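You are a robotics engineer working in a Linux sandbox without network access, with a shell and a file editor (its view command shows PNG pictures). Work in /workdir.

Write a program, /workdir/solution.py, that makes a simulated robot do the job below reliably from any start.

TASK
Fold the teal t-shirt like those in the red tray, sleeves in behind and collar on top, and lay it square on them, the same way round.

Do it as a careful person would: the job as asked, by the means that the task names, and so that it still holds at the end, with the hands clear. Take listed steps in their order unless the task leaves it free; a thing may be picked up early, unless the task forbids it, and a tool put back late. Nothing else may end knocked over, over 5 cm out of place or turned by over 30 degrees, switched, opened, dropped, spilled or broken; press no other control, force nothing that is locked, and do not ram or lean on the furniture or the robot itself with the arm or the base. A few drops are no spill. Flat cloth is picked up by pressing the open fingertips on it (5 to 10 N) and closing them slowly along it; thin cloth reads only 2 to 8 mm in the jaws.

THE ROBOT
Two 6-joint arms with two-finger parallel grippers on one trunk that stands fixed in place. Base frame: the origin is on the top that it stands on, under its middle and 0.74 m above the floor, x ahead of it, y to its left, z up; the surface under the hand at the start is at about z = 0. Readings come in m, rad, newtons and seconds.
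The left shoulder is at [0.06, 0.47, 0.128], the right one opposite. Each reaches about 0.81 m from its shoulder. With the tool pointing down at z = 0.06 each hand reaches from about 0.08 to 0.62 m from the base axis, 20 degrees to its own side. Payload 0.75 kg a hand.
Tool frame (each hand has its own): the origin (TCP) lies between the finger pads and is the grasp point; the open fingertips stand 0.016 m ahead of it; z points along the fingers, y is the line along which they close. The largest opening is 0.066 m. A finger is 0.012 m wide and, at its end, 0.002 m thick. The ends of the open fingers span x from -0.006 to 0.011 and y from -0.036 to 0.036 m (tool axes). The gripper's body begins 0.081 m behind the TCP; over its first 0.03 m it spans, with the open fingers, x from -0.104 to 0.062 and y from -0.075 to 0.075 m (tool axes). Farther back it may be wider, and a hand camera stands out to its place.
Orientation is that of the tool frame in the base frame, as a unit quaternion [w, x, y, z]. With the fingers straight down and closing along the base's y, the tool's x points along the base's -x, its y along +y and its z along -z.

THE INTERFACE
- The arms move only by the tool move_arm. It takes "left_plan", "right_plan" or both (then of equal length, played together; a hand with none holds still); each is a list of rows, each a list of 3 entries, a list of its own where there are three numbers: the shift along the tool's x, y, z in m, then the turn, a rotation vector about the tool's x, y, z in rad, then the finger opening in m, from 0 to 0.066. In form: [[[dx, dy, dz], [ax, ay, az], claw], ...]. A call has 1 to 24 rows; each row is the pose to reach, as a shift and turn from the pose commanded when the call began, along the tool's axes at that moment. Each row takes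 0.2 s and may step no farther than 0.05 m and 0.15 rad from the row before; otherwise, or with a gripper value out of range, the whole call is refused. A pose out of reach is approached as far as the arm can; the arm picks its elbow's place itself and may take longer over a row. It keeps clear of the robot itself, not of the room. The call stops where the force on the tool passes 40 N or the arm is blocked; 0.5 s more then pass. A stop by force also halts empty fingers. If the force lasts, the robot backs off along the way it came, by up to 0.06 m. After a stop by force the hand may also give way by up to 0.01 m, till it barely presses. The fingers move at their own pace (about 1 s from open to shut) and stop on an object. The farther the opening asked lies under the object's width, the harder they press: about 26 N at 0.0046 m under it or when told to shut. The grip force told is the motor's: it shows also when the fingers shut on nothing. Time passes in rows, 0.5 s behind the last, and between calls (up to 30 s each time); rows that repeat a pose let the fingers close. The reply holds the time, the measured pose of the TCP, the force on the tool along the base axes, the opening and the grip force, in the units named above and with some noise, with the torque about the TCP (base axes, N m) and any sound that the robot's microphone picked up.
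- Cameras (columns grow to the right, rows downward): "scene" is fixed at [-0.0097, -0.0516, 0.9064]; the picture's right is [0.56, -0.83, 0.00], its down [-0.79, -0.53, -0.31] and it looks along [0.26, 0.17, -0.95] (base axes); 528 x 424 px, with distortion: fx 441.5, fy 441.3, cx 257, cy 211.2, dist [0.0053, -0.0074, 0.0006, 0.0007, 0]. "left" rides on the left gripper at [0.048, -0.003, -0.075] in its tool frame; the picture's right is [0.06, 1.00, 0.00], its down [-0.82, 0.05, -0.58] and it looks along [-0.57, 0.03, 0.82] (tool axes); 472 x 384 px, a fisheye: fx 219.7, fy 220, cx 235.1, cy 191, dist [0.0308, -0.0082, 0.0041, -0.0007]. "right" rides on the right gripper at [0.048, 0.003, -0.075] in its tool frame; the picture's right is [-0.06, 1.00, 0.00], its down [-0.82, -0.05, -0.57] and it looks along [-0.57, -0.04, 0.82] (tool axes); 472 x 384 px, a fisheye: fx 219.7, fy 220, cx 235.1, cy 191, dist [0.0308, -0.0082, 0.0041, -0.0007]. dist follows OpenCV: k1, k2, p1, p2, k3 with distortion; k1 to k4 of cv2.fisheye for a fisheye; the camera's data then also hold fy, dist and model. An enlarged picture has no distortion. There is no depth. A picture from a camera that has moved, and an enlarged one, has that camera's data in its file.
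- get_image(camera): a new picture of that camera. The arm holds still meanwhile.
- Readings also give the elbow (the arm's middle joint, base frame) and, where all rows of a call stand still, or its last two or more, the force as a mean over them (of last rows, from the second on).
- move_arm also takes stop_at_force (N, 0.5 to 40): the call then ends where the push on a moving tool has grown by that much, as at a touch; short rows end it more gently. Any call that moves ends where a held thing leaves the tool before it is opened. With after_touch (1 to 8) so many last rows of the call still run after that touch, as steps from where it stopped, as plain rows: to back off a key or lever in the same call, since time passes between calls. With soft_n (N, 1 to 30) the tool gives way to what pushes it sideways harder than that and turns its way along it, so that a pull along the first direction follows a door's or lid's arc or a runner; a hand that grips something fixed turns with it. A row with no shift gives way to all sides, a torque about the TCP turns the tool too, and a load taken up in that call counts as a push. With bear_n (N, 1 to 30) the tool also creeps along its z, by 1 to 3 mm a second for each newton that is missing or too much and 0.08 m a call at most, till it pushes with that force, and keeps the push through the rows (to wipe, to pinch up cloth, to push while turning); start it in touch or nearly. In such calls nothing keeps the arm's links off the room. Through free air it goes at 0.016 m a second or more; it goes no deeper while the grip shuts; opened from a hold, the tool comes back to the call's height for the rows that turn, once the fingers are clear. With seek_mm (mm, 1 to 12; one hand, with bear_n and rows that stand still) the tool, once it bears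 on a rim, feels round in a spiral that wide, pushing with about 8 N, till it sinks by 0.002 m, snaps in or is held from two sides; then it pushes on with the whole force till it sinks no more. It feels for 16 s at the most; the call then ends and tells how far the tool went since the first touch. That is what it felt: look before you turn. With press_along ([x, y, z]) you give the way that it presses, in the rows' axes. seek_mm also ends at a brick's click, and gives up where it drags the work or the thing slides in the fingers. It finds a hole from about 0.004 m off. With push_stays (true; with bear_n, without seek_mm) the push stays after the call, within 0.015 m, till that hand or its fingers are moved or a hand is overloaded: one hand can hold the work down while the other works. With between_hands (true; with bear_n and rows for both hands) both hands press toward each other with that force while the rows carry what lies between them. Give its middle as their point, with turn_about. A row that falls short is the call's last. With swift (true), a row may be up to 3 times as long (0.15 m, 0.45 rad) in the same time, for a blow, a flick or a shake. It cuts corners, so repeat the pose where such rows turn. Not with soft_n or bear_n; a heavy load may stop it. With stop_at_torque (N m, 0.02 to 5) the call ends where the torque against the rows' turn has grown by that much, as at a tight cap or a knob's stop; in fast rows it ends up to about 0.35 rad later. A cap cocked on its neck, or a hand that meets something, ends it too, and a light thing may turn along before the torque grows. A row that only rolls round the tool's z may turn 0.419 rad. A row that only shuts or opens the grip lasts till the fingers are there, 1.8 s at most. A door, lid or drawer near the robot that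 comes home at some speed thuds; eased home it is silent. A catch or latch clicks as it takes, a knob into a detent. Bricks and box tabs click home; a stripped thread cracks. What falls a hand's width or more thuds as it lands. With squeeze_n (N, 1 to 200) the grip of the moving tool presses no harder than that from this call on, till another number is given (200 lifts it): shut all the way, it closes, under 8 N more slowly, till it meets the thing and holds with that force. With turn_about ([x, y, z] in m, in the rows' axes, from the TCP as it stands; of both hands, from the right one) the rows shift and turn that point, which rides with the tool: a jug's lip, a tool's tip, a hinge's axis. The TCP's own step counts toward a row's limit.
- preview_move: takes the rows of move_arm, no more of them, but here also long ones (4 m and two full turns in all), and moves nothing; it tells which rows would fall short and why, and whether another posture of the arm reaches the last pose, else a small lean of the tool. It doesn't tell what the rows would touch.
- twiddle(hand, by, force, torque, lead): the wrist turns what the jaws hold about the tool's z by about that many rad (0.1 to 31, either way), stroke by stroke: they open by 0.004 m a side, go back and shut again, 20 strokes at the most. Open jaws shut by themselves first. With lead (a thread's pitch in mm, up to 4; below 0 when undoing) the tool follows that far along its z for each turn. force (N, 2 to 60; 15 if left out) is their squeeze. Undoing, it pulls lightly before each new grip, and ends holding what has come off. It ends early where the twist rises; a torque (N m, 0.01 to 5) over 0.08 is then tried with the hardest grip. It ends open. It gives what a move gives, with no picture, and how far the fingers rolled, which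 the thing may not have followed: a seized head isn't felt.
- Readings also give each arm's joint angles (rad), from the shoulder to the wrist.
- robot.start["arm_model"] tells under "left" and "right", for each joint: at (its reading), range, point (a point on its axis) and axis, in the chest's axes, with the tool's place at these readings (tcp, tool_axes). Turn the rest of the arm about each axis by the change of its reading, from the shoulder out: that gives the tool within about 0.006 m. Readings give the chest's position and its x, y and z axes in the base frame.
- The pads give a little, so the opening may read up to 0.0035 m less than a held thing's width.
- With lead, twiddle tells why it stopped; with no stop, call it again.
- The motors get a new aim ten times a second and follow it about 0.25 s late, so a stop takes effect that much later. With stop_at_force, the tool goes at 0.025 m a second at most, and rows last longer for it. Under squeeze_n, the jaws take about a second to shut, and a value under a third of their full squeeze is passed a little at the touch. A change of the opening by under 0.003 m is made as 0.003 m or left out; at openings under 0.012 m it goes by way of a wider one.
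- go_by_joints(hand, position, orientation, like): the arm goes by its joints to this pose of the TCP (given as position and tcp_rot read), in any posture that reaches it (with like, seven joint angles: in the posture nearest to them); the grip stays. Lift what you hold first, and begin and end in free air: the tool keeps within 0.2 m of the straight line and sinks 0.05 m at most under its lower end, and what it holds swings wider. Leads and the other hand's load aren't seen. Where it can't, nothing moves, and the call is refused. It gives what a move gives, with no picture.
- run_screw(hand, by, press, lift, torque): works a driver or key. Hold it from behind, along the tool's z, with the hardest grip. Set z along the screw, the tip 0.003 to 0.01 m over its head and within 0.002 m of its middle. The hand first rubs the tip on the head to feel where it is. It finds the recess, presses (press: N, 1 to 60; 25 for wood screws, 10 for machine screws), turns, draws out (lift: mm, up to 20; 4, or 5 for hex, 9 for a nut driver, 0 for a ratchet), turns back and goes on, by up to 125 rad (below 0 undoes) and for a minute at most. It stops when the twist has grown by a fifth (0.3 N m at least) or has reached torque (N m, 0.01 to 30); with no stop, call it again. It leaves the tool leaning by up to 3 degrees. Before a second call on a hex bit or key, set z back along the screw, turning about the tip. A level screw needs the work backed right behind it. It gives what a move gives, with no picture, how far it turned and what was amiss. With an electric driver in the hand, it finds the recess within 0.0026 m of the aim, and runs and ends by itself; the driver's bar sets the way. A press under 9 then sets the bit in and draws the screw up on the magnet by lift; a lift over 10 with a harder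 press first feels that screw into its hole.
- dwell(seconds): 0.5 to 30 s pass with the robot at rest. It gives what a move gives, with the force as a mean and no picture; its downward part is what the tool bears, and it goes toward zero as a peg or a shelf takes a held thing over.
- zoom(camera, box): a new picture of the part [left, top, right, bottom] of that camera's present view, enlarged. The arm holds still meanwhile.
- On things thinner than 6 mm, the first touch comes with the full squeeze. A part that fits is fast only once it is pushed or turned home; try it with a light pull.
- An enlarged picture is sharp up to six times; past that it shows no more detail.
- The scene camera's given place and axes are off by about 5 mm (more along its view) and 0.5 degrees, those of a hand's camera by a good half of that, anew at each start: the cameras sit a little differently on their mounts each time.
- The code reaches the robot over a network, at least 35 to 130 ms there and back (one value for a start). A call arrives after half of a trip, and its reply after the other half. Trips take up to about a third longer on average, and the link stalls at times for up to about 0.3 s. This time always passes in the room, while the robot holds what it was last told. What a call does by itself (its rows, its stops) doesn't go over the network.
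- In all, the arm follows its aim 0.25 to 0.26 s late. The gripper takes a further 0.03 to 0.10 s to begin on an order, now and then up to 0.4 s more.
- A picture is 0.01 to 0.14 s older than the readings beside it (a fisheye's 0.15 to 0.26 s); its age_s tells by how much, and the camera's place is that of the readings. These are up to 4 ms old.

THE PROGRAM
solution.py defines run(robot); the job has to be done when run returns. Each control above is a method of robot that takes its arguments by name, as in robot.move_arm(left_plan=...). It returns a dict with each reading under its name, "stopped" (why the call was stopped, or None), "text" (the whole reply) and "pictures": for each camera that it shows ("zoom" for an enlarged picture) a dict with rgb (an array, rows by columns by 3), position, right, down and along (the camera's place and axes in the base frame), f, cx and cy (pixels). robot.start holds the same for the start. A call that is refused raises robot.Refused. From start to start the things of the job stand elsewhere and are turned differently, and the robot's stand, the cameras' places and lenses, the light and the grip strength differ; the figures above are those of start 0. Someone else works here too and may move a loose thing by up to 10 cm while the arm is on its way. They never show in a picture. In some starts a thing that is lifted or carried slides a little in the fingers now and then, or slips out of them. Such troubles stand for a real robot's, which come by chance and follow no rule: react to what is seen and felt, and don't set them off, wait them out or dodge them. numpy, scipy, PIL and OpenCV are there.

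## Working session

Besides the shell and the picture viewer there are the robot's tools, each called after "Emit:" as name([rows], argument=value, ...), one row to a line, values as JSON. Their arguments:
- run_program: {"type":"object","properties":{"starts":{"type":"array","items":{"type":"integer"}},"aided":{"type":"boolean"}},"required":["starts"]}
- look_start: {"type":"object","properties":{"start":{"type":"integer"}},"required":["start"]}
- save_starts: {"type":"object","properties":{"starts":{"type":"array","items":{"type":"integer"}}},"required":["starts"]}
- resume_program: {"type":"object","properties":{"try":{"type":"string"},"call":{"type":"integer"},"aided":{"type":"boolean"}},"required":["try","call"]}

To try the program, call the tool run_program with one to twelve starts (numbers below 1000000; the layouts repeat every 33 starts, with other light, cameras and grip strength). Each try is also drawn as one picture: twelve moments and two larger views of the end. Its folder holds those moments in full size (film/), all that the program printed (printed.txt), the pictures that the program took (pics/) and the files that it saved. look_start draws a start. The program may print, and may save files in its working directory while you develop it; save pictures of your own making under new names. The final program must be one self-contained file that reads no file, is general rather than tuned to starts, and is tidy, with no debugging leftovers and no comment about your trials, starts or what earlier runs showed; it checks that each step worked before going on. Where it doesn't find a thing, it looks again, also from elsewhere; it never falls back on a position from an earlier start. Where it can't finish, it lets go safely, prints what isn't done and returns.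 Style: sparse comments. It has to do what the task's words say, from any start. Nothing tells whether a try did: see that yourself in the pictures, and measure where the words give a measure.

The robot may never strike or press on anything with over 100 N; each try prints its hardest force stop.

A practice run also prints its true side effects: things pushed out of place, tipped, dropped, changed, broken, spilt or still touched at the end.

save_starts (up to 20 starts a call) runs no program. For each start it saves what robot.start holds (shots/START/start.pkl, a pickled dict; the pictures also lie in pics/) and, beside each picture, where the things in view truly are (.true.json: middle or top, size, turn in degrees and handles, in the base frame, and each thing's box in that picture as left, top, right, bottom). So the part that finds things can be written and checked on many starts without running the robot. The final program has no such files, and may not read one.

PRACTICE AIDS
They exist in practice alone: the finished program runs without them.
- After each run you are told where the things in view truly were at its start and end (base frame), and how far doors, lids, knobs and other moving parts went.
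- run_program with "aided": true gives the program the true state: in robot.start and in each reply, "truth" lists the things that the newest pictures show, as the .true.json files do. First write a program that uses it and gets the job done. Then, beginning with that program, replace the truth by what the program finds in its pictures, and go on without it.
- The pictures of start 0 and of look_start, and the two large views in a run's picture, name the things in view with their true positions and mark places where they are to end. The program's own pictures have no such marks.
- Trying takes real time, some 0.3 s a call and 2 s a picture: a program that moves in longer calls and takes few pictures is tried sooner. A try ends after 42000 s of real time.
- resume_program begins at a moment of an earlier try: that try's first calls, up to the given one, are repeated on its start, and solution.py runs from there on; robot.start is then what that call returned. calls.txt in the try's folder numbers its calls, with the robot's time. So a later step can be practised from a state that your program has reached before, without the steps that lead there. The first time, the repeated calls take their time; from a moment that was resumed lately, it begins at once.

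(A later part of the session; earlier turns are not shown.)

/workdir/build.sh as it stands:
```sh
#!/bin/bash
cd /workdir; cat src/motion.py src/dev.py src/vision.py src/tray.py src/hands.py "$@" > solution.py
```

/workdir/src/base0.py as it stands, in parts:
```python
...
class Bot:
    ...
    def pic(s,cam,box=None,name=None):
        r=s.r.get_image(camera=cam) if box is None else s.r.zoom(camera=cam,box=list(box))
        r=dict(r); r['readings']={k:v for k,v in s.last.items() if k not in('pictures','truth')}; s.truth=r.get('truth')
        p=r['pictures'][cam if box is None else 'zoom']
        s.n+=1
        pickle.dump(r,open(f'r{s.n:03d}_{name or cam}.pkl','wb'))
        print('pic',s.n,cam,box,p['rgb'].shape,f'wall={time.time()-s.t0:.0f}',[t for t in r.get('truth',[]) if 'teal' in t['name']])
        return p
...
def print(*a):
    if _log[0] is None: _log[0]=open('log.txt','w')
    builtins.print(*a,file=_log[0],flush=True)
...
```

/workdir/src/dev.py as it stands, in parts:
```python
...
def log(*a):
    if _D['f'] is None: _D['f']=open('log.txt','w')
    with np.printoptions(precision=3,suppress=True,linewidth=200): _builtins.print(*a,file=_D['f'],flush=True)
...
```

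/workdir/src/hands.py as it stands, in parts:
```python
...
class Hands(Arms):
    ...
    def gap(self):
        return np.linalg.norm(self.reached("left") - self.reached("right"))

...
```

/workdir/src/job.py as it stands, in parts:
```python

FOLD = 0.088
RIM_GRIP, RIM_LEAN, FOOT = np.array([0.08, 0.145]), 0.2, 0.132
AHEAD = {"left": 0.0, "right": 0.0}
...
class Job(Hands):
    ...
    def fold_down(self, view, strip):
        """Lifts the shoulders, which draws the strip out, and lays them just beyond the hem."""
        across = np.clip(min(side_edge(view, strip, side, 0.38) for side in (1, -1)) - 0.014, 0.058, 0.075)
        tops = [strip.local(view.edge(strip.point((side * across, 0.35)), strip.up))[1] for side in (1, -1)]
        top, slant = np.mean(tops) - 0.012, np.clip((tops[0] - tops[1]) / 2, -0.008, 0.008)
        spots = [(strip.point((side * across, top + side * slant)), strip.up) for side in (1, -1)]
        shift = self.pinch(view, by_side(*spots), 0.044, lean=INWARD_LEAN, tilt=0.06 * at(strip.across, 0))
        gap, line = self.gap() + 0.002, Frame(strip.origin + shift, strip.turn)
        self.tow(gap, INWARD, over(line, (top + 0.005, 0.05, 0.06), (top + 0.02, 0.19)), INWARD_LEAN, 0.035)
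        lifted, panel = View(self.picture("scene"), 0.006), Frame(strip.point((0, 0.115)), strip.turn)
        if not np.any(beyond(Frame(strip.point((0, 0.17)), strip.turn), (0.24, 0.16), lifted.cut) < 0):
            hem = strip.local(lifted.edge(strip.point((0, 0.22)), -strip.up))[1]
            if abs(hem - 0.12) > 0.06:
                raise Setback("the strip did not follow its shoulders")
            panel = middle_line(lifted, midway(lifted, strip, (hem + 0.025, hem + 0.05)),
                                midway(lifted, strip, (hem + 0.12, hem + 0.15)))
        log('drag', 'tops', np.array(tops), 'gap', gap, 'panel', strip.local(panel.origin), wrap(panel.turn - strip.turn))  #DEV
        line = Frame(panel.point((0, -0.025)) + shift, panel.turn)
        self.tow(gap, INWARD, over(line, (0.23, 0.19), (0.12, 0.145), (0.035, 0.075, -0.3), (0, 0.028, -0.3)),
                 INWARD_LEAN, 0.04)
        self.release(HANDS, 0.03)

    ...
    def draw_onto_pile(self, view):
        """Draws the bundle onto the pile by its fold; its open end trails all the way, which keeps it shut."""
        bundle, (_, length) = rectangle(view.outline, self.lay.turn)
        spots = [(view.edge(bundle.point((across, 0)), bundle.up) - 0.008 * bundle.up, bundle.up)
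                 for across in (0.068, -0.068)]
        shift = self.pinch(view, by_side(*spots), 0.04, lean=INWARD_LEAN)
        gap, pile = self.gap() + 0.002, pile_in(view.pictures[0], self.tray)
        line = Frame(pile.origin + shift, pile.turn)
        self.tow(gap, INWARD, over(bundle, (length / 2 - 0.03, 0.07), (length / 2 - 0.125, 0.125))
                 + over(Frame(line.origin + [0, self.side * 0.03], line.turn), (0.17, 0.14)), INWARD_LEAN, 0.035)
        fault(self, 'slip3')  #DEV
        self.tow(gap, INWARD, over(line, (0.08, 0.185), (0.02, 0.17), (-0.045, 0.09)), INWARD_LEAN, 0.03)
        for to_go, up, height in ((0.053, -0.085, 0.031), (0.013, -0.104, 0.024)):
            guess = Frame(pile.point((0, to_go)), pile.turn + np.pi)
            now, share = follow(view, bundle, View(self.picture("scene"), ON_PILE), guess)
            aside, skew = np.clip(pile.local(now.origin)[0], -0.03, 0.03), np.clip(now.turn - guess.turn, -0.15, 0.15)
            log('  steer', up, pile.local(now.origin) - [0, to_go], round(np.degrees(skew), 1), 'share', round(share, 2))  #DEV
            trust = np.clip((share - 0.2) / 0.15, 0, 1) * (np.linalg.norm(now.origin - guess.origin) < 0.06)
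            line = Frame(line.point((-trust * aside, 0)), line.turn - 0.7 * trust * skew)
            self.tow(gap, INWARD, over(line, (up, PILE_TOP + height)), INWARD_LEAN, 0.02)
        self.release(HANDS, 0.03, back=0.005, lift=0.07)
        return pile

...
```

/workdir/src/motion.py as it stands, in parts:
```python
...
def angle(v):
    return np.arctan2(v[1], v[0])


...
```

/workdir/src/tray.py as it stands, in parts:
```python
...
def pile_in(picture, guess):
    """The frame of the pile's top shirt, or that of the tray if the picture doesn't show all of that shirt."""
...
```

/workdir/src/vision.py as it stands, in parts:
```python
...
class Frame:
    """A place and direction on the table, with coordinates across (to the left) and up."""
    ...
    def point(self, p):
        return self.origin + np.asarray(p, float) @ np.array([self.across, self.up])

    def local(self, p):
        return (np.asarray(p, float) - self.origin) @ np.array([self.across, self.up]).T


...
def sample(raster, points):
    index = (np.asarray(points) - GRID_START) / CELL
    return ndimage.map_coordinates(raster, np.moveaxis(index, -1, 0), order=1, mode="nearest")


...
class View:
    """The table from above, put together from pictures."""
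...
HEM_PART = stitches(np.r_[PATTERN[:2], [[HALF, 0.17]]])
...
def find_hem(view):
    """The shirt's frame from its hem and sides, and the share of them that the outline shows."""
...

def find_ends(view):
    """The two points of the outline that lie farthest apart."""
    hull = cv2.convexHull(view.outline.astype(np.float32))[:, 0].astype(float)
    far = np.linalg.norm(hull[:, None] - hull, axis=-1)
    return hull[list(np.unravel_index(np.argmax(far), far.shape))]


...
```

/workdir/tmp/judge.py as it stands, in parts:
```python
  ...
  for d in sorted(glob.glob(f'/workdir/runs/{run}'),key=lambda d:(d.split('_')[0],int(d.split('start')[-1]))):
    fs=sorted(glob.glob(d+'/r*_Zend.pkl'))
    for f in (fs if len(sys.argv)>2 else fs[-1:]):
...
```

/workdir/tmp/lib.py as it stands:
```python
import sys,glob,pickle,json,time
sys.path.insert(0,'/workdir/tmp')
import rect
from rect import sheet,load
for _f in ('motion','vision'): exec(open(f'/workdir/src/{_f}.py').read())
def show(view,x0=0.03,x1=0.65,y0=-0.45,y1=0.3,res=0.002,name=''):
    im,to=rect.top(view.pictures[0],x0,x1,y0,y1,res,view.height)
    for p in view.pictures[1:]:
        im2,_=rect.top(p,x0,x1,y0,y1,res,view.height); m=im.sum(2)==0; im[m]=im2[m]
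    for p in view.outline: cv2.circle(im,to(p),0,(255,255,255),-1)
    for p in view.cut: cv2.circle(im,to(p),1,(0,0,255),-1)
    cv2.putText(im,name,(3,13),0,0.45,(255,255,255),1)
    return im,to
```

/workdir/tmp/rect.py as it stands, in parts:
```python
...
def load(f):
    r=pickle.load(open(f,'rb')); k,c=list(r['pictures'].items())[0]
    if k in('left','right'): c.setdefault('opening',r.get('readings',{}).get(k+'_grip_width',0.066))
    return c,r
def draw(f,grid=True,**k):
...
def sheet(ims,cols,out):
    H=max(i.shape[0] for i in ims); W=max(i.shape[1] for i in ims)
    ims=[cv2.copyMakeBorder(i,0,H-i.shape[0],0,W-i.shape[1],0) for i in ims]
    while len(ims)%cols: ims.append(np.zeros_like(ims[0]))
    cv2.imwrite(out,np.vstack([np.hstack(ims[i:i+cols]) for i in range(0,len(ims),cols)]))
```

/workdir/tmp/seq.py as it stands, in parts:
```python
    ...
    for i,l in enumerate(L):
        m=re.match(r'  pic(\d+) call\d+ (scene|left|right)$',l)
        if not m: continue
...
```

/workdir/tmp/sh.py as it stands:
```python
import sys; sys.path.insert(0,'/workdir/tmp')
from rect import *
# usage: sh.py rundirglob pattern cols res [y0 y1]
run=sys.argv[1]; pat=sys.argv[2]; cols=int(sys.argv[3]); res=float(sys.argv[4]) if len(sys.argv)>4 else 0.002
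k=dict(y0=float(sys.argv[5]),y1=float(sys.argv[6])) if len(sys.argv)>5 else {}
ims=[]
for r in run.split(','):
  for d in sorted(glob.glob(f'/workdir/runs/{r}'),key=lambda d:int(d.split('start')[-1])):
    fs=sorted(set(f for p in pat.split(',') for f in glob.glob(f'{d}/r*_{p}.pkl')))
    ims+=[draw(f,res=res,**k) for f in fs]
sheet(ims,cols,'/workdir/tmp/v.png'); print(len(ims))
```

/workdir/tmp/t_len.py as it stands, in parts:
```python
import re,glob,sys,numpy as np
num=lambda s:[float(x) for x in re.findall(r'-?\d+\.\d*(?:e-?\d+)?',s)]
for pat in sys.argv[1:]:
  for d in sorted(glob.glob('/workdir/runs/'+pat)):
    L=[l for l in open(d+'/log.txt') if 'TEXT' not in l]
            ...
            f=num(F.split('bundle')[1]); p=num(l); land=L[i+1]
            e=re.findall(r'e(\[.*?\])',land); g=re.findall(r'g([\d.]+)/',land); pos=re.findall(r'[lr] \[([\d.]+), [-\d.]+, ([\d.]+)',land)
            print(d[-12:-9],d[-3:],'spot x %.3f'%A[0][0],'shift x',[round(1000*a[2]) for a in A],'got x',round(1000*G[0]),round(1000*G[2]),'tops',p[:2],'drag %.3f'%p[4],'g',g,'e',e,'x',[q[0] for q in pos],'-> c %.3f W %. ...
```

```bash
cd /workdir; grep -n -B12 -A6 "^drag" runs/022_start370/log.txt | grep -v TEXT | cut -c1-190 | head -22; grep -B12 -A6 "^drag" runs/022_start363/log.txt | grep -v TEXT | cut -c1-190 | head -22; grep -B3 "^LOOK folded" -A1 runs/022_start3{63,70,78,86}/log.txt | grep pic; sed -n 1,60p tmp/rect.py
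```

```text
244-  edges -1 [0.096 0.094 0.098 0.105 0.107 0.099 0.099]
245-  mv178 t=275.9 w=3443 n=14  | l [0.479, 0.151, 0.046] e[-1, 3, -4] r1 F[1, 0, 1] g44.1/0 | r [0.48, -0.004, 0.037] e[-2, -2, -13] r1 F[-8, -6, -1] g44.1/0
246-  pic45 call179 left
247-  aim [0.479 0.145] [ 0.018 -0.002] 0.97 0.78
248-  pic46 call180 right
249-  aim [0.481 0.001] [0.01  0.006] 0.99 0.77
250-  mv181 t=277.2 w=3472 n=3  | l [0.493, 0.145, 0.022] e[-2, -3, 11] r1 F[-6, 4, 18] g44.8/2 | r [0.489, 0.001, 0.019] e[-1, 1, 8] r1 F[-10, -11, 17] g43.0/0
251-  mv182 t=280.6 w=3540 n=1  | l [0.493, 0.14, 0.023] e[-1, -8, 12] r1 F[-2, 1, 18] g4.2/26 | r [0.49, 0.007, 0.02] e[0, 6, 9] r1 F[-1, -2, 13] g2.4/17
252-  got [-0.005 -0.007] [-0.002  0.003]
253-  mv183 t=282.3 w=3573 n=6  | l [0.515, 0.14, 0.196] e[-1, -2, -10] r1 F[-7, 4, -2] g3.8/15 | r [0.508, 0.005, 0.172] e[0, 2, -32] r4 F[2, 1, -2] g2.4/17
255-  pic47 call184 scene
256:drag tops [0.403 0.411] gap 0.12820235178973288 panel [0.006 0.115] 0.030759526070469168
257-  mv185 t=285.0 w=3626 n=10  | l [0.188, 0.162, 0.042] e[3, 2, -2] r1 F[0, -1, 2] g3.8/15 | r [0.178, 0.026, 0.041] e[-5, -1, -3] r1 F[0, 2, 2] g2.4/16
258-  mv186 t=286.2 w=3647 n=1  | l [0.186, 0.163, 0.04] e[1, 3, -4] r1 F[-2, 0, 1] g29.7/0 | r [0.179, 0.026, 0.04] e[-4, -1, -4] r1 F[-1, -1, 0] g30.4/0
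259-  mv187 t=287.1 w=3664 n=2  | l [0.176, 0.18, 0.073] e[1, 3, -5] r1 F[1, -3, -2] g29.7/0 | r [0.168, 0.012, 0.064] e[-4, 2, -14] r2 F[1, 6, -2] g30.4/0
260-  mv188 t=290.3 w=3683 n=13  | l [0.249, 0.479, 0.195] e[-1, -1, -5] r1 F[-2, 0, -3] g29.7/0 | r [0.245, -0.52, 0.196] e[-5, 0, -4] r1 F[-1, 0, -2] g30.4/0
261-  mv189 t=291.1 w=3686 n=0  | l [0.248, 0.479, 0.195] e[-2, -1, -5] r1 F[0, -1, -2] g29.7/0
262-  mv190 t=291.8 w=3688 n=0  | r [0.246, -0.519, 0.196] e[-4, 1, -4] r1 F[-2, -1, -1] g30.4/0
--
599-  edges -1 [0.096 0.097 0.096 0.113 0.114 0.112 0.107]
600-  mv421 t=644.9 w=10397 n=14  | l [0.481, 0.165, 0.048] e[-2, 4, -2] r1 F[2, -1, 1] g43.7/0 | r [0.478, -0.001, 0.036] e[0, -7, -14] r1 F[-6, -3, 1] g43.7/0
601-  pic111 call422 left
  edges -1 [0.088 0.093 0.101 0.101 0.101 0.101 0.1  ]
  mv388 t=581.0 w=9972 n=14  | l [0.47, 0.161, 0.05] e[-1, 1, 0] r0 F[2, -1, 2] g43.9/0 | r [0.468, -0.0, 0.043] e[-3, -5, -8] r2 F[-7, -7, 0] g43.7/0
  pic96 call389 left
  aim [0.471 0.158] [0.018 0.006] 0.98 0.86
  pic97 call390 right
  aim [0.469 0.008] [0.012 0.014] 0.96 0.72
  mv391 t=582.3 w=9997 n=3  | l [0.483, 0.165, 0.022] e[-3, -4, 10] r1 F[-6, 4, 18] g44.2/1 | r [0.481, 0.017, 0.026] e[2, 1, 15] r1 F[-5, -7, 18] g44.2/1
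  mv392 t=585.3 w=10064 n=1  | l [0.483, 0.16, 0.022] e[-4, -9, 11] r1 F[-6, 2, 16] g5.5/18 | r [0.477, 0.024, 0.026] e[-2, 8, 15] r2 F[0, 1, 15] g2.6/15
  got [-0.007 -0.007] [-0.005  0.007]
  mv393 t=587.2 w=10104 n=6  | l [0.5, 0.16, 0.183] e[-3, -2, -23] r3 F[0, 0, -4] g5.3/14 | r [0.504, 0.022, 0.173] e[1, 1, -31] r4 F[4, 4, -1] g2.6/15
  pic98 call394 scene
drag tops [0.412 0.406] gap 0.1307692277316657 panel [0.012 0.108] -0.023072827890143977
  mv395 t=589.9 w=10218 n=10  | l [0.163, 0.166, 0.045] e[-2, 2, 1] r1 F[0, -1, 1] g5.3/14 | r [0.163, 0.028, 0.044] e[-3, -1, 1] r1 F[0, 1, 2] g2.6/15
  mv396 t=595.4 w=10378 n=1  | l [0.162, 0.168, 0.043] e[-3, 3, 0] r0 F[1, 0, 0] g30.2/0 | r [0.163, 0.027, 0.042] e[-2, -1, -2] r1 F[0, -1, 2] g29.5/0
  mv397 t=596.4 w=10402 n=2  | l [0.154, 0.183, 0.071] e[-1, 2, -7] r1 F[1, -2, -3] g30.2/0 | r [0.155, 0.01, 0.065] e[0, -1, -13] r2 F[1, 5, -2] g29.5/0
  mv398 t=599.5 w=10439 n=13  | l [0.247, 0.478, 0.195] e[-3, -2, -5] r1 F[-3, 0, -3] g30.2/0 | r [0.249, -0.519, 0.199] e[-1, 1, -1] r1 F[-2, 0, -2] g29.5/0
  mv399 t=600.3 w=10443 n=0  | l [0.248, 0.479, 0.195] e[-3, -1, -5] r1 F[-2, -1, -2] g30.2/0
  mv400 t=601.1 w=10446 n=0  | r [0.249, -0.519, 0.199] e[-1, 1, -1] r1 F[1, -2, 1] g29.5/0
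runs/022_start363/log.txt-  pic99 call401 scene
runs/022_start363/log.txt-  pic100 call402 Vfolded
runs/022_start370/log.txt-  pic48 call191 scene
runs/022_start370/log.txt-  pic49 call192 Vfolded
runs/022_start370/log.txt-  pic114 call434 scene
runs/022_start370/log.txt-  pic115 call435 Vfolded
runs/022_start378/log.txt-  pic48 call192 scene
runs/022_start378/log.txt-  pic49 call193 Vfolded
runs/022_start386/log.txt-  pic28 call106 scene
runs/022_start386/log.txt-  pic29 call107 Vfolded
import sys; sys.path.insert(0,'/workdir/src')
from base0 import *
from builtins import print
import glob
def pix(c,P):
    d=np.asarray(P,float)-c['position']; x,y,z=d@c['right'],d@c['down'],d@c['along']
    k=c.get('dist')
    if c.get('model')=='fisheye':
        r=np.hypot(x,y)+1e-12; t=np.arctan2(r,z); s=t*(1+k[0]*t**2+k[1]*t**4+k[2]*t**6+k[3]*t**8)/r; u,v=x*s,y*s
    else:
        u,v=x/z,y/z
        if k is not None:
            r2=u*u+v*v; s=1+k[0]*r2+k[1]*r2*r2; u,v=u*s+2*k[2]*u*v+k[3]*(r2+2*u*u),v*s+k[2]*(r2+2*v*v)+2*k[3]*u*v
    return np.stack([c['cx']+c['f']*u,c['cy']+c.get('fy',c['f'])*v],-1)
def top(c,x0=0.05,x1=0.62,y0=-0.42,y1=0.24,res=0.001,z=0.003):
    X,Y=np.meshgrid(np.arange(x1,x0,-res),np.arange(y1,y0,-res),indexing='ij')
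    U=pix(c,np.stack([X,Y,0*X+z],-1)).astype(np.float32)
    return cv2.remap(c['rgb'],U[...,0],U[...,1],cv2.INTER_CUBIC)[:,:,::-1].copy(), lambda p:(int(round((y1-p[1])/res)),int(round((x1-p[0])/res)))
def load(f):
    r=pickle.load(open(f,'rb')); k,c=list(r['pictures'].items())[0]
    if k in('left','right'): c.setdefault('opening',r.get('readings',{}).get(k+'_grip_width',0.066))
    return c,r
def draw(f,grid=True,**k):
    c,r=load(f); im,to=top(c,**k)
    if grid:
        for x in np.arange(0.,0.7,0.05):
            for y in np.arange(-0.6,0.6,0.05): cv2.circle(im,to((x,y)),1,(255,255,255) if round(x*20)%2 or round(y*20)%2 else (0,0,0),-1)
    for T in r.get('truth') or []:
        if 'teal' in T['name']:
            for p in T['own_corners']+[T['neck']]: cv2.circle(im,to(p),2,(0,0,255),-1)
    cv2.putText(im,f.split('runs/')[-1],(3,13),0,0.45,(255,255,255),1)
    return im
def sheet(ims,cols,out):
    H=max(i.shape[0] for i in ims); W=max(i.shape[1] for i in ims)
    ims=[cv2.copyMakeBorder(i,0,H-i.shape[0],0,W-i.shape[1],0) for i in ims]
    while len(ims)%cols: ims.append(np.zeros_like(ims[0]))
    cv2.imwrite(out,np.vstack([np.hstack(ims[i:i+cols]) for i in range(0,len(ims),cols)]))
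```

```bash
cd /workdir; rm -f tmp/v.png; python3 - <<'E'
import sys; sys.path.insert(0,'tmp')
from rect import *
ims=[]
for s,ns in ((370,(44,47,49)),(363,(95,98,100)),(378,(44,47,49))):
    for n in ns:
        f=glob.glob(f'runs/022_start{s}/r{n:03d}_*.pkl')[0]
        ims.append(draw(f,res=0.0012,x0=0.06,x1=0.56,y0=-0.12,y1=0.3))
sheet(ims,3,'tmp/v.png')
E
```

```text
(no output)
```

View /workdir/tmp/v.png

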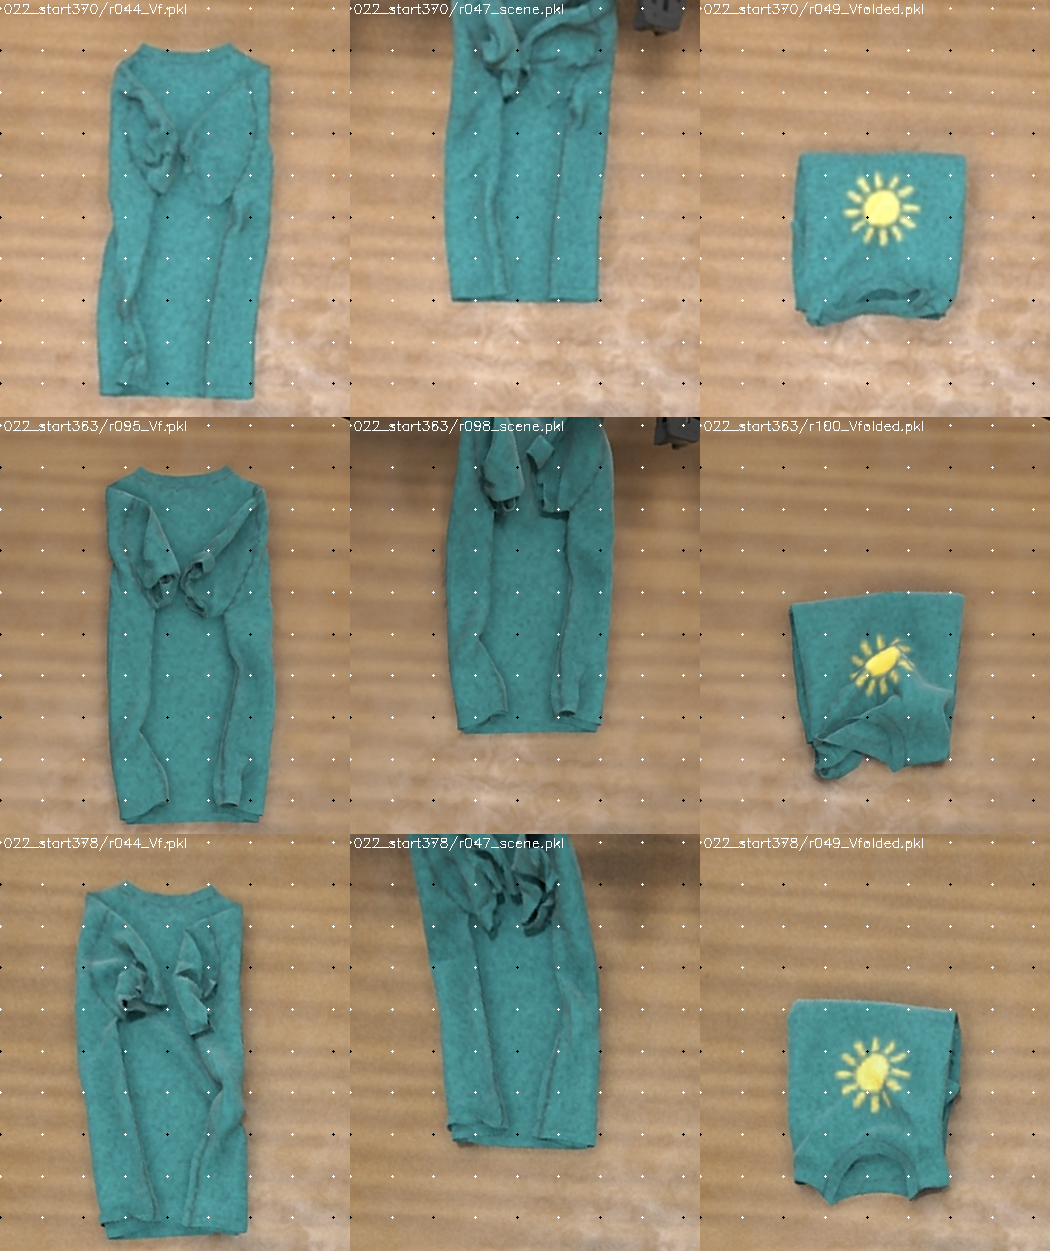

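```bash
cd /workdir; rm -f tmp/v.png; cat > tmp/folded.py <<'E'
import sys,re; sys.path.insert(0,'/workdir/tmp')
from rect import *
num=lambda s:[float(x) for x in re.findall(r'-?\d+\.\d*(?:e-?\d+)?',s)]
ims=[]
for pat in sys.argv[1:]:
  for d in sorted(glob.glob('/workdir/runs/'+pat)):
    L=[l for l in open(d+'/log.txt') if 'TEXT' not in l]
    for i,l in enumerate(L):
        if l.startswith('LOOK folded') and 'bundle' in l:
            D=[j for j in range(i) if L[j].startswith('drag')][-1]; p=num(L[D]); A=[num(x) for x in L[:D] if x.startswith('  aim')][-2:]
            n=int(re.search(r'pic(\d+)',L[i+1])[1]); f=num(l.split('bundle')[1])
            im=draw(glob.glob(f'{d}/r{n:03d}_*.pkl')[0],grid=False,res=0.00125,x0=f[0]-.16,x1=f[0]+.16,y0=f[1]-.14,y1=f[1]+.14)
            g=re.findall(r'g([\d.]+)/',L[D+1])
            cv2.putText(im,'gap %.0f/%.0f g%s %s L%.0f W%.0f'%(1000*p[2],1000*(A[0][1]-A[1][1]),*g,1000*f[4],1000*f[3]),(2,im.shape[0]-5),0,0.38,(0,0,0),1); ims.append(im)
sheet(ims,6,'/workdir/tmp/v.png')
E
python3 tmp/folded.py '020_*' '021_*' '022_*'
```

```text
(no output)
```

View /workdir/tmp/v.png

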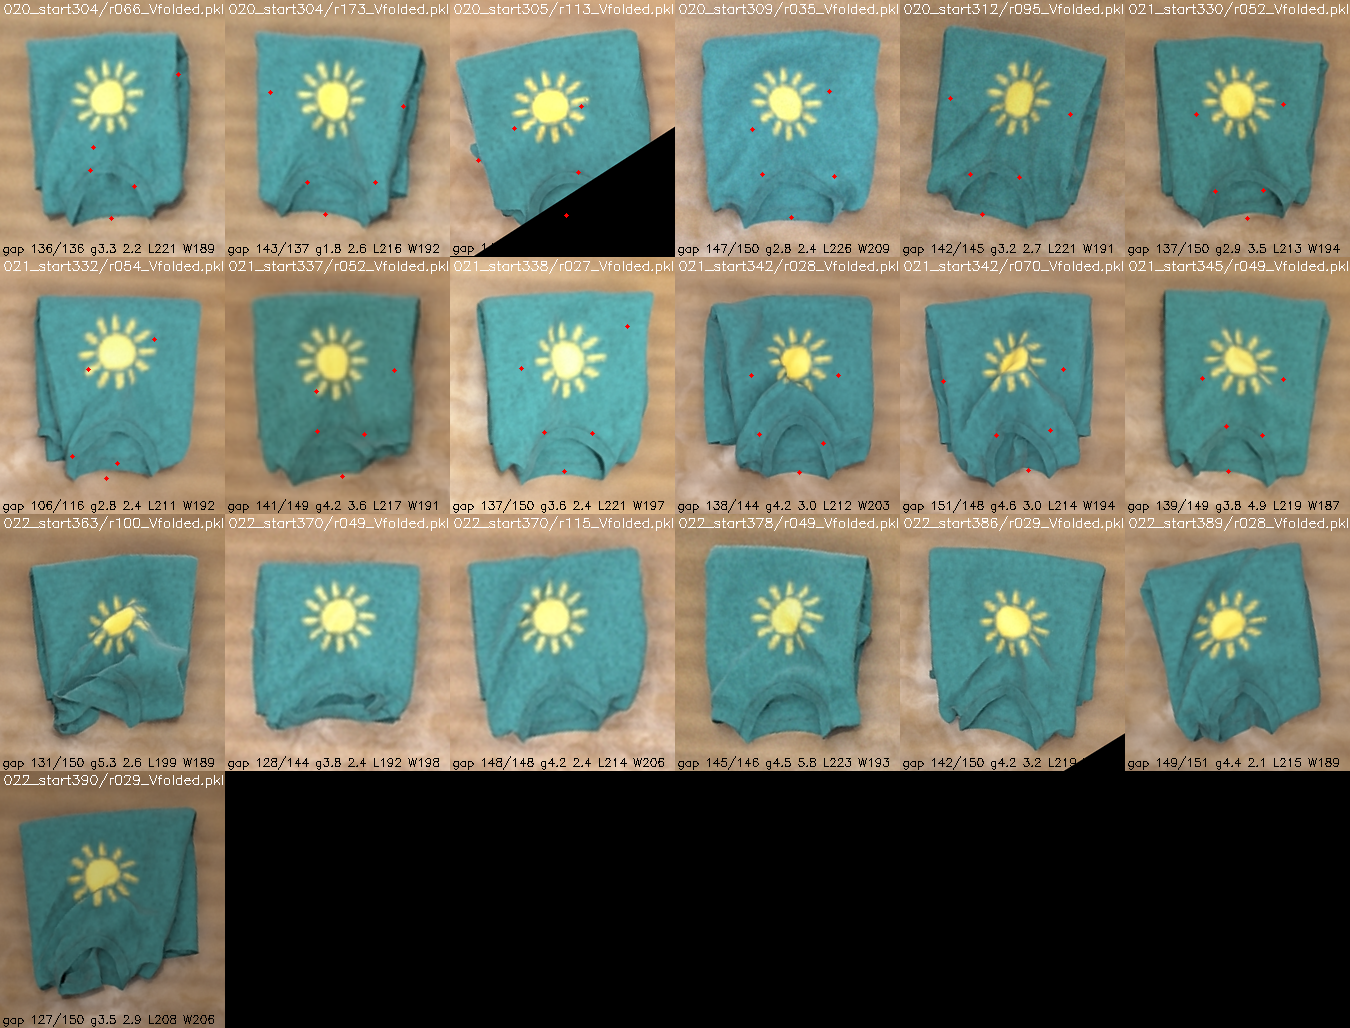

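```bash
cd /workdir; rm -f tmp/v.png; cat > tmp/ends.py <<'E'
import sys,re; sys.path.insert(0,'/workdir/tmp')
from rect import *
ims=[]
for pat in sys.argv[1:]:
  for d in sorted(glob.glob('/workdir/runs/'+pat)):
    fs=sorted(glob.glob(d+'/r*_Zend.pkl'))
    if not fs: continue
    c,r=load(fs[-1]); im=c['rgb'][...,::-1]; k=440/max(im.shape[:2]); im=cv2.resize(im,None,fx=k,fy=k,interpolation=cv2.INTER_AREA)
    cv2.putText(im,d[-12:],(3,13),0,0.45,(255,255,255),1); ims.append(im)
    print(d[-3:],[l[:150] for l in open(d+'/log.txt') if 'INSPECT' in l])
sheet(ims,3,'/workdir/tmp/v.png')
E
python3 tmp/ends.py '022_*'
```

```text
363 ['LOOK pile 0.0418 2 INSPECT [ 0.002 -0.001] -5.2 [0.188 0.221] off 0.013 out 0.01 {}\n']
370 ['LOOK pile 0.0397 1 INSPECT [ 0.005 -0.005] 0.4 [0.198 0.204] off 0.016 out 0.01 {}\n']
378 ['LOOK pile 0.0409 2 INSPECT [ 0.005 -0.002] 0.2 [0.184 0.22 ] off 0.008 out 0.013 {}\n']
386 ['LOOK pile 0.047 1 INSPECT [-0.003  0.005] -3.1 [0.209 0.223] off 0.019 out 0.012 {}\n']
389 ['LOOK pile 0.043 1 INSPECT [-0.001 -0.004] 0.6 [0.194 0.219] off 0.008 out 0.01 {}\n']
390 ['LOOK pile 0.0432 2 INSPECT [-0.008 -0.002] -1.5 [0.202 0.214] off 0.017 out 0.011 {}\n']
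```

View /workdir/tmp/v.png

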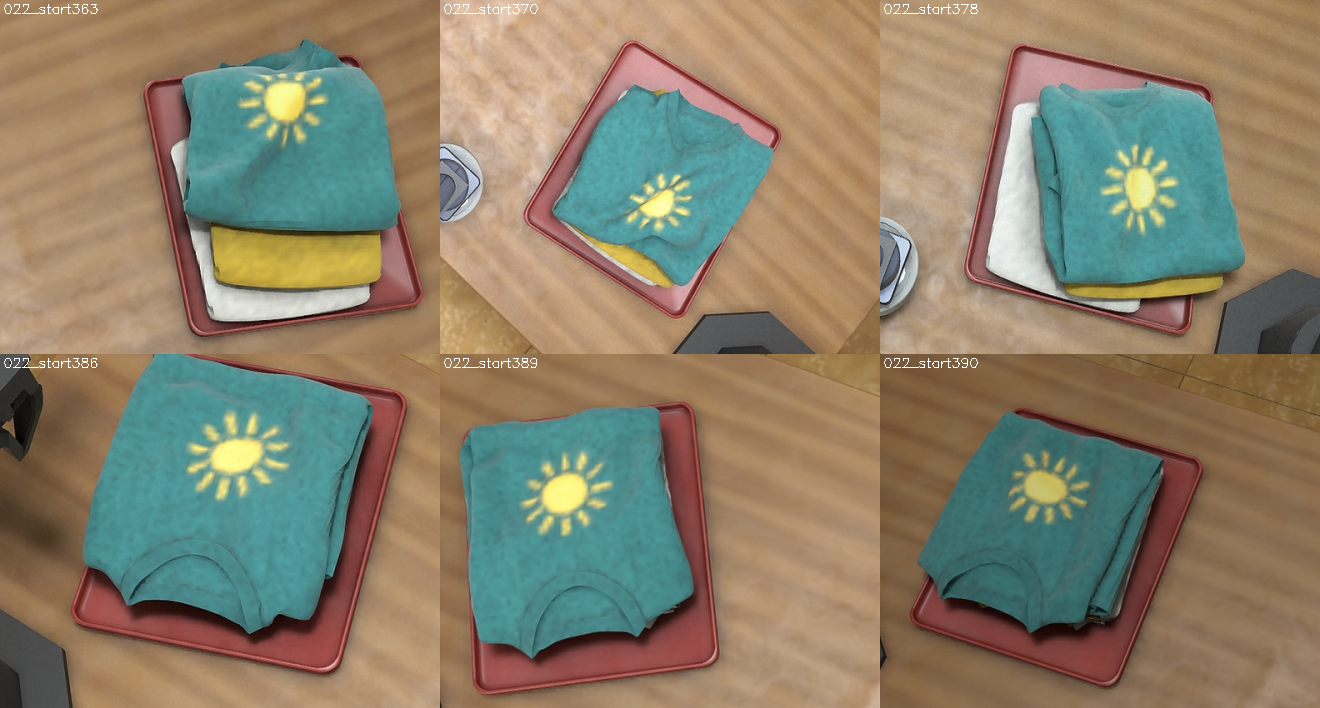

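```bash
cd /workdir; python3 - <<'E'
import re,glob,sys,numpy as np
num=lambda s:[float(x) for x in re.findall(r'-?\d+\.\d*(?:e-?\d+)?',s)]
R=[]
for d in sorted(glob.glob('/workdir/runs/02[012]_*')):
    L=[l for l in open(d+'/log.txt') if 'TEXT' not in l]
    for i,l in enumerate(L):
        if l.startswith('drag') and 'panel' in l:
            AA=[num(x) for x in L[:i] if x.startswith('  aim')]; A=np.array(AA[-2:]); N=np.array([a for a in AA[:-2] if a[0]<.2][-2:])
            F=next((x for x in L[i:] if x.startswith('LOOK folded')),None)
            if not F or 'bundle' not in F: continue
            f=num(F.split('bundle')[1]); land=L[i+1]
            pos=np.array(re.findall(r'[lr] \[([\d.]+), ([-\d.]+), [\d.]+',land),float).mean(0)
            near=np.array(f[:2])-f[4]/2*np.array([np.cos(np.radians(f[2])),np.sin(np.radians(f[2]))])
            R.append([*A[:,2:4].mean(0),*N[:,2:4].mean(0),*(pos-near)]); print(d[-3:],np.round(1000*np.array(R[-1])).astype(int))
R=1000*np.array(R); R=np.delete(R,[2,12,13],0)
for k in (0,1):
    y=R[:,4+k]
    print('xy'[k],'mean',y.mean().round(1),'sd none',y.std().round(1),'far',(y-R[:,k]).std().round(1),'half far',(y-R[:,k]/2).std().round(1),'near',(y-R[:,2+k]).std().round(1),'both',(y-R[:,2+k]/2-R[:,k]/2).std().round(1),'mean shift',R[:,k].mean().round(1),R[:,2+k].mean().round(1))
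E
```

```text
304 [  0   1 -10  10  12   7]
304 [-2  0  7  9  8 -3]
305 [-5  8 -2  9 18 20]
309 [ 5  1  4  4 25  5]
312 [ 6 10  2  4 24  8]
330 [  0  -5  -4   4  11 -10]
332 [-7  1 -6  6 -3  0]
337 [ 2 -3 -3  2 20  6]
338 [ 7 -2 -3  1 21  5]
342 [  6 -18   2  -5  27 -12]
342 [  8 -11  -3  -7  26   0]
345 [ 5 -2 -9  0 22 -7]
363 [15 10  9  9 21 13]
370 [14  2  1  7  1  8]
370 [ 9  6 -1  6 22 21]
378 [ 11  -9  -1  -5  38 -14]
386 [ -5  -1  -3  -5  19 -10]
389 [ 5  7  2  7 30 18]
390 [ 7 28 -3 13 15 25]
x mean 19.8 sd none 9.4 far 6.3 half far 7.6 near 9.1 both 7.2 mean shift 3.6 -1.8
y mean 2.4 sd none 11.5 far 7.0 half far 8.1 near 8.6 both 7.1 mean shift 0.2 2.8
```

```bash
cd /workdir; python3 - <<'E'
s=open('src/job.py').read()
s=s.replace("gap, line = self.gap() + 0.002, Frame(strip.origin + shift, strip.turn)","gap, line = max(self.gap(), 2 * across) + TAUT, Frame(strip.origin + shift, strip.turn)")
s=s.replace("gap, pile = self.gap() + 0.002, pile_in(view.pictures[0], self.tray)","gap, pile = max(self.gap(), 0.136) + TAUT, pile_in(view.pictures[0], self.tray)")
s=s.replace("FOLD = 0.088\n","FOLD, TAUT = 0.088, 0.006\n")
open('src/job.py','w').write(s)
E
grep -E "^LOOK|^flat|MISSED|SETB" runs/022_start363/log.txt | cut -c1-130 | head -40; rm -f tmp/v.png; python3 tmp/sh.py '022_start363' Vs 6 0.003 -0.3 0.45
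```

```text
LOOK s 0.0288 1 hem 0.0 ['heaped'] {}
LOOK s 0.0964 1 hem 0.93335027 ['heaped', 'spread'] {}
flat 0.1334871 sun 0.0 [0.177 0.057] 0.07281742041985603
LOOK s 0.1381 1 hem 0.96748686 ['heaped', 'spread', 'laid'] {}
flat 0.004595197 sun 0.0024262618 [0.077 0.076] 0.012615402443674484
LOOK s 0.0774 1 hem 0.64506793 ['heaped', 'spread', 'laid', 'sideways'] {}
LOOK s 0.0759 1 hem 0.755936 ['spread', 'laid', 'sideways', 'spread'] {}
LOOK s 0.0431 1 hem 0.6305351 ['laid', 'sideways', 'spread', 'spread'] {}
LOOK s 0.0908 1 hem 0.66744006 ['sideways', 'spread', 'spread', 'spread'] {}
LOOK s 0.0882 1 hem 0.67291343 ['spread', 'spread', 'spread', 'spread'] {}
LOOK s 0.0735 1 hem 0.6747821 ['spread', 'spread', 'spread', 'spread'] {}
LOOK s 0.0971 1 hem 0.92099047 ['spread', 'spread', 'spread', 'spread'] {}
flat 0.13297473 sun 0.0 [0.18  0.081] -0.02134766332871635
LOOK s 0.1329 1 hem 0.9046154 ['spread', 'spread', 'spread', 'laid'] {}
flat 0.007457159 sun 0.0023571602 [0.086 0.073] 0.02148796272955542
LOOK s 0.0884 1 hem 0.96259964 ['spread', 'spread', 'laid', 'sideways'] {}
flat 0.1308704 sun 0.0 [0.323 0.245] -1.5717976382630479
LOOK s 0.0602 1 hem 0.67864925 ['spread', 'laid', 'sideways', 'spread'] {}
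LOOK s 0.0395 1 hem 0.56093484 ['laid', 'sideways', 'spread', 'spread'] {}
LOOK s 0.0384 1 hem 0.5108077 ['sideways', 'spread', 'spread', 'spread'] {}
LOOK s 0.0808 1 hem 0.5563749 ['spread', 'spread', 'spread', 'spread'] {}
LOOK s 0.0962 1 hem 0.8730448 ['spread', 'spread', 'spread', 'spread'] {}
flat 0.123067185 sun 0.0 [0.165 0.062] -0.007811795156123918
LOOK s 0.134 1 hem 0.9163151 ['spread', 'spread', 'spread', 'laid'] {}
flat 0.0113282 sun 0.0 [0.078 0.074] 0.01204370332761797
LOOK f 0.1041 1 {}
LOOK f 0.0787 1 {}
LOOK folded 0.0378 1 bundle [0.241 0.09 ] 3.6 [0.189 0.199] 0.013 -0.017 0.0062 {}
LOOK bundle 0.0378 1 {}
LOOK pile 0.0418 2 INSPECT [ 0.002 -0.001] -5.2 [0.188 0.221] off 0.013 out 0.01 {}
18
```

View /workdir/tmp/v.png

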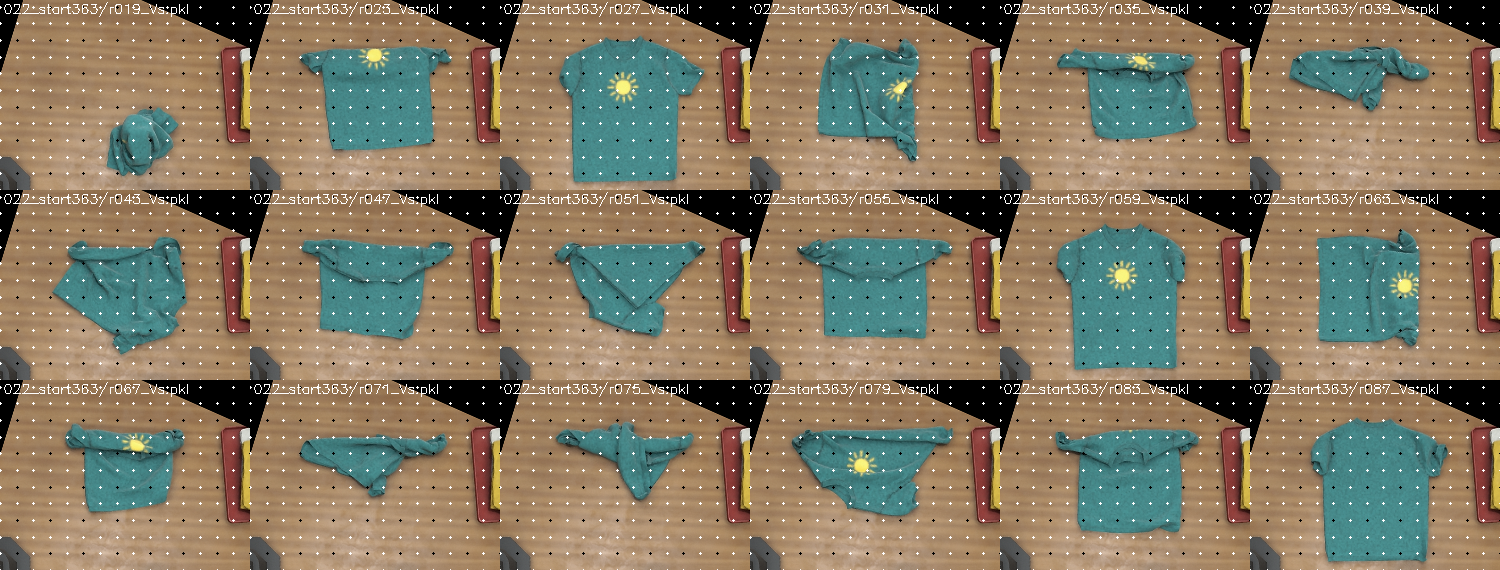

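```bash
cd /workdir; python3 - <<'E'
s=open('src/vision.py').read()
s=s.replace('''def find_ends(view):''','''def bottom_edge(view, frame):
    """A frame on the edge that hung lowest before the cloth was laid along the frame, if it may be a wavy hem."""
    left, right = (view.outline[np.argmax(frame.local(view.outline) @ [side, -1])] for side in (1, -1))
    edge, width = Frame((left + right) / 2, angle(left - right) - np.pi / 2), np.linalg.norm(left - right)
    straight = np.abs(sample(view.depth, np.linspace(left, right, 30))).max() < 0.022
    broad = sample(view.depth, edge.point([(width / 2 - 0.02, 0.12), (0.02 - width / 2, 0.12)])).min() > -0.005
    return edge if straight and broad and 0.23 < width < 0.34 and edge.up @ frame.up > 0.95 else None


def find_ends(view):''')
open('src/vision.py','w').write(s)
E
cat > tmp/t_bot.py <<'E'
import sys,re; sys.path.insert(0,'/workdir/tmp')
from lib import *
log=lambda *a:None
ims=[]
for pat in sys.argv[1:]:
  for d in sorted(glob.glob('/workdir/runs/'+pat)):
    L=[l for l in open(d+'/log.txt') if 'TEXT' not in l]
    for i,l in enumerate(L):
        if l.startswith('LOOK s ') and "'spread']" in l and float(l.split()[5])<.78:
            n=int(re.search(r'pic(\d+)',L[i+1])[1]); c,r=load(glob.glob(f'{d}/r{n:03d}_*.pkl')[0]); v=View(c); e=bottom_edge(v,Frame((0.08,0),0)); y=v.cloth[:,1].mean()
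            im,to=show(v,x0=0.05,x1=0.55,y0=y-.28,y1=y+.28,res=0.0035,name=d[-3:]+' %d %.2f'%(n,float(l.split()[5])))
            if e: cv2.line(im,to(e.point((.15,0))),to(e.point((-.15,0))),(0,0,255),2)
            ims.append(im)
sheet(ims,9,'/workdir/tmp/v.png'); print(len(ims))
E
rm -f tmp/v.png; python3 tmp/t_bot.py '02[012]_*'
```

```text
53
```

View /workdir/tmp/v.png

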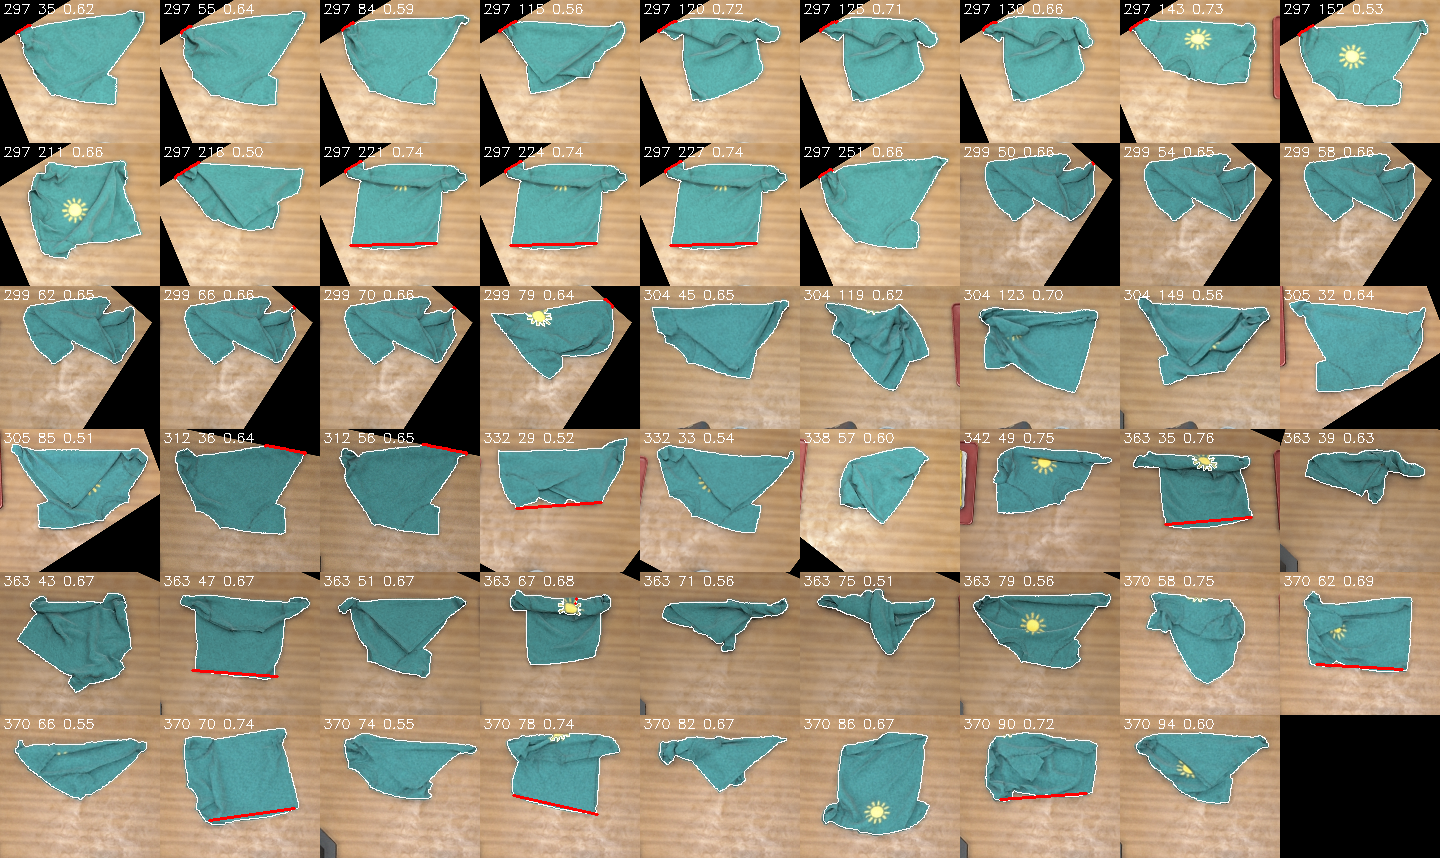

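```bash
cd /workdir; python3 - <<'E'
s=open('tmp/t_bot.py').read()
s=s.replace("float(l.split()[5])<.78","0.655<float(l.split()[5])<.86").replace("""if e: cv2""","""h,sh=find_hem(v)
            if h:
                for p in h.point(HEM_PART): cv2.circle(im,to(p),1,(0,255,255),-1)
            if e: cv2""").replace("res=0.0035","res=0.003").replace("ims,9","ims,8")
open('tmp/t_bot2.py','w').write(s)
E
rm -f tmp/v.png; python3 tmp/t_bot2.py '02[012]_*'
```

```text
35
```

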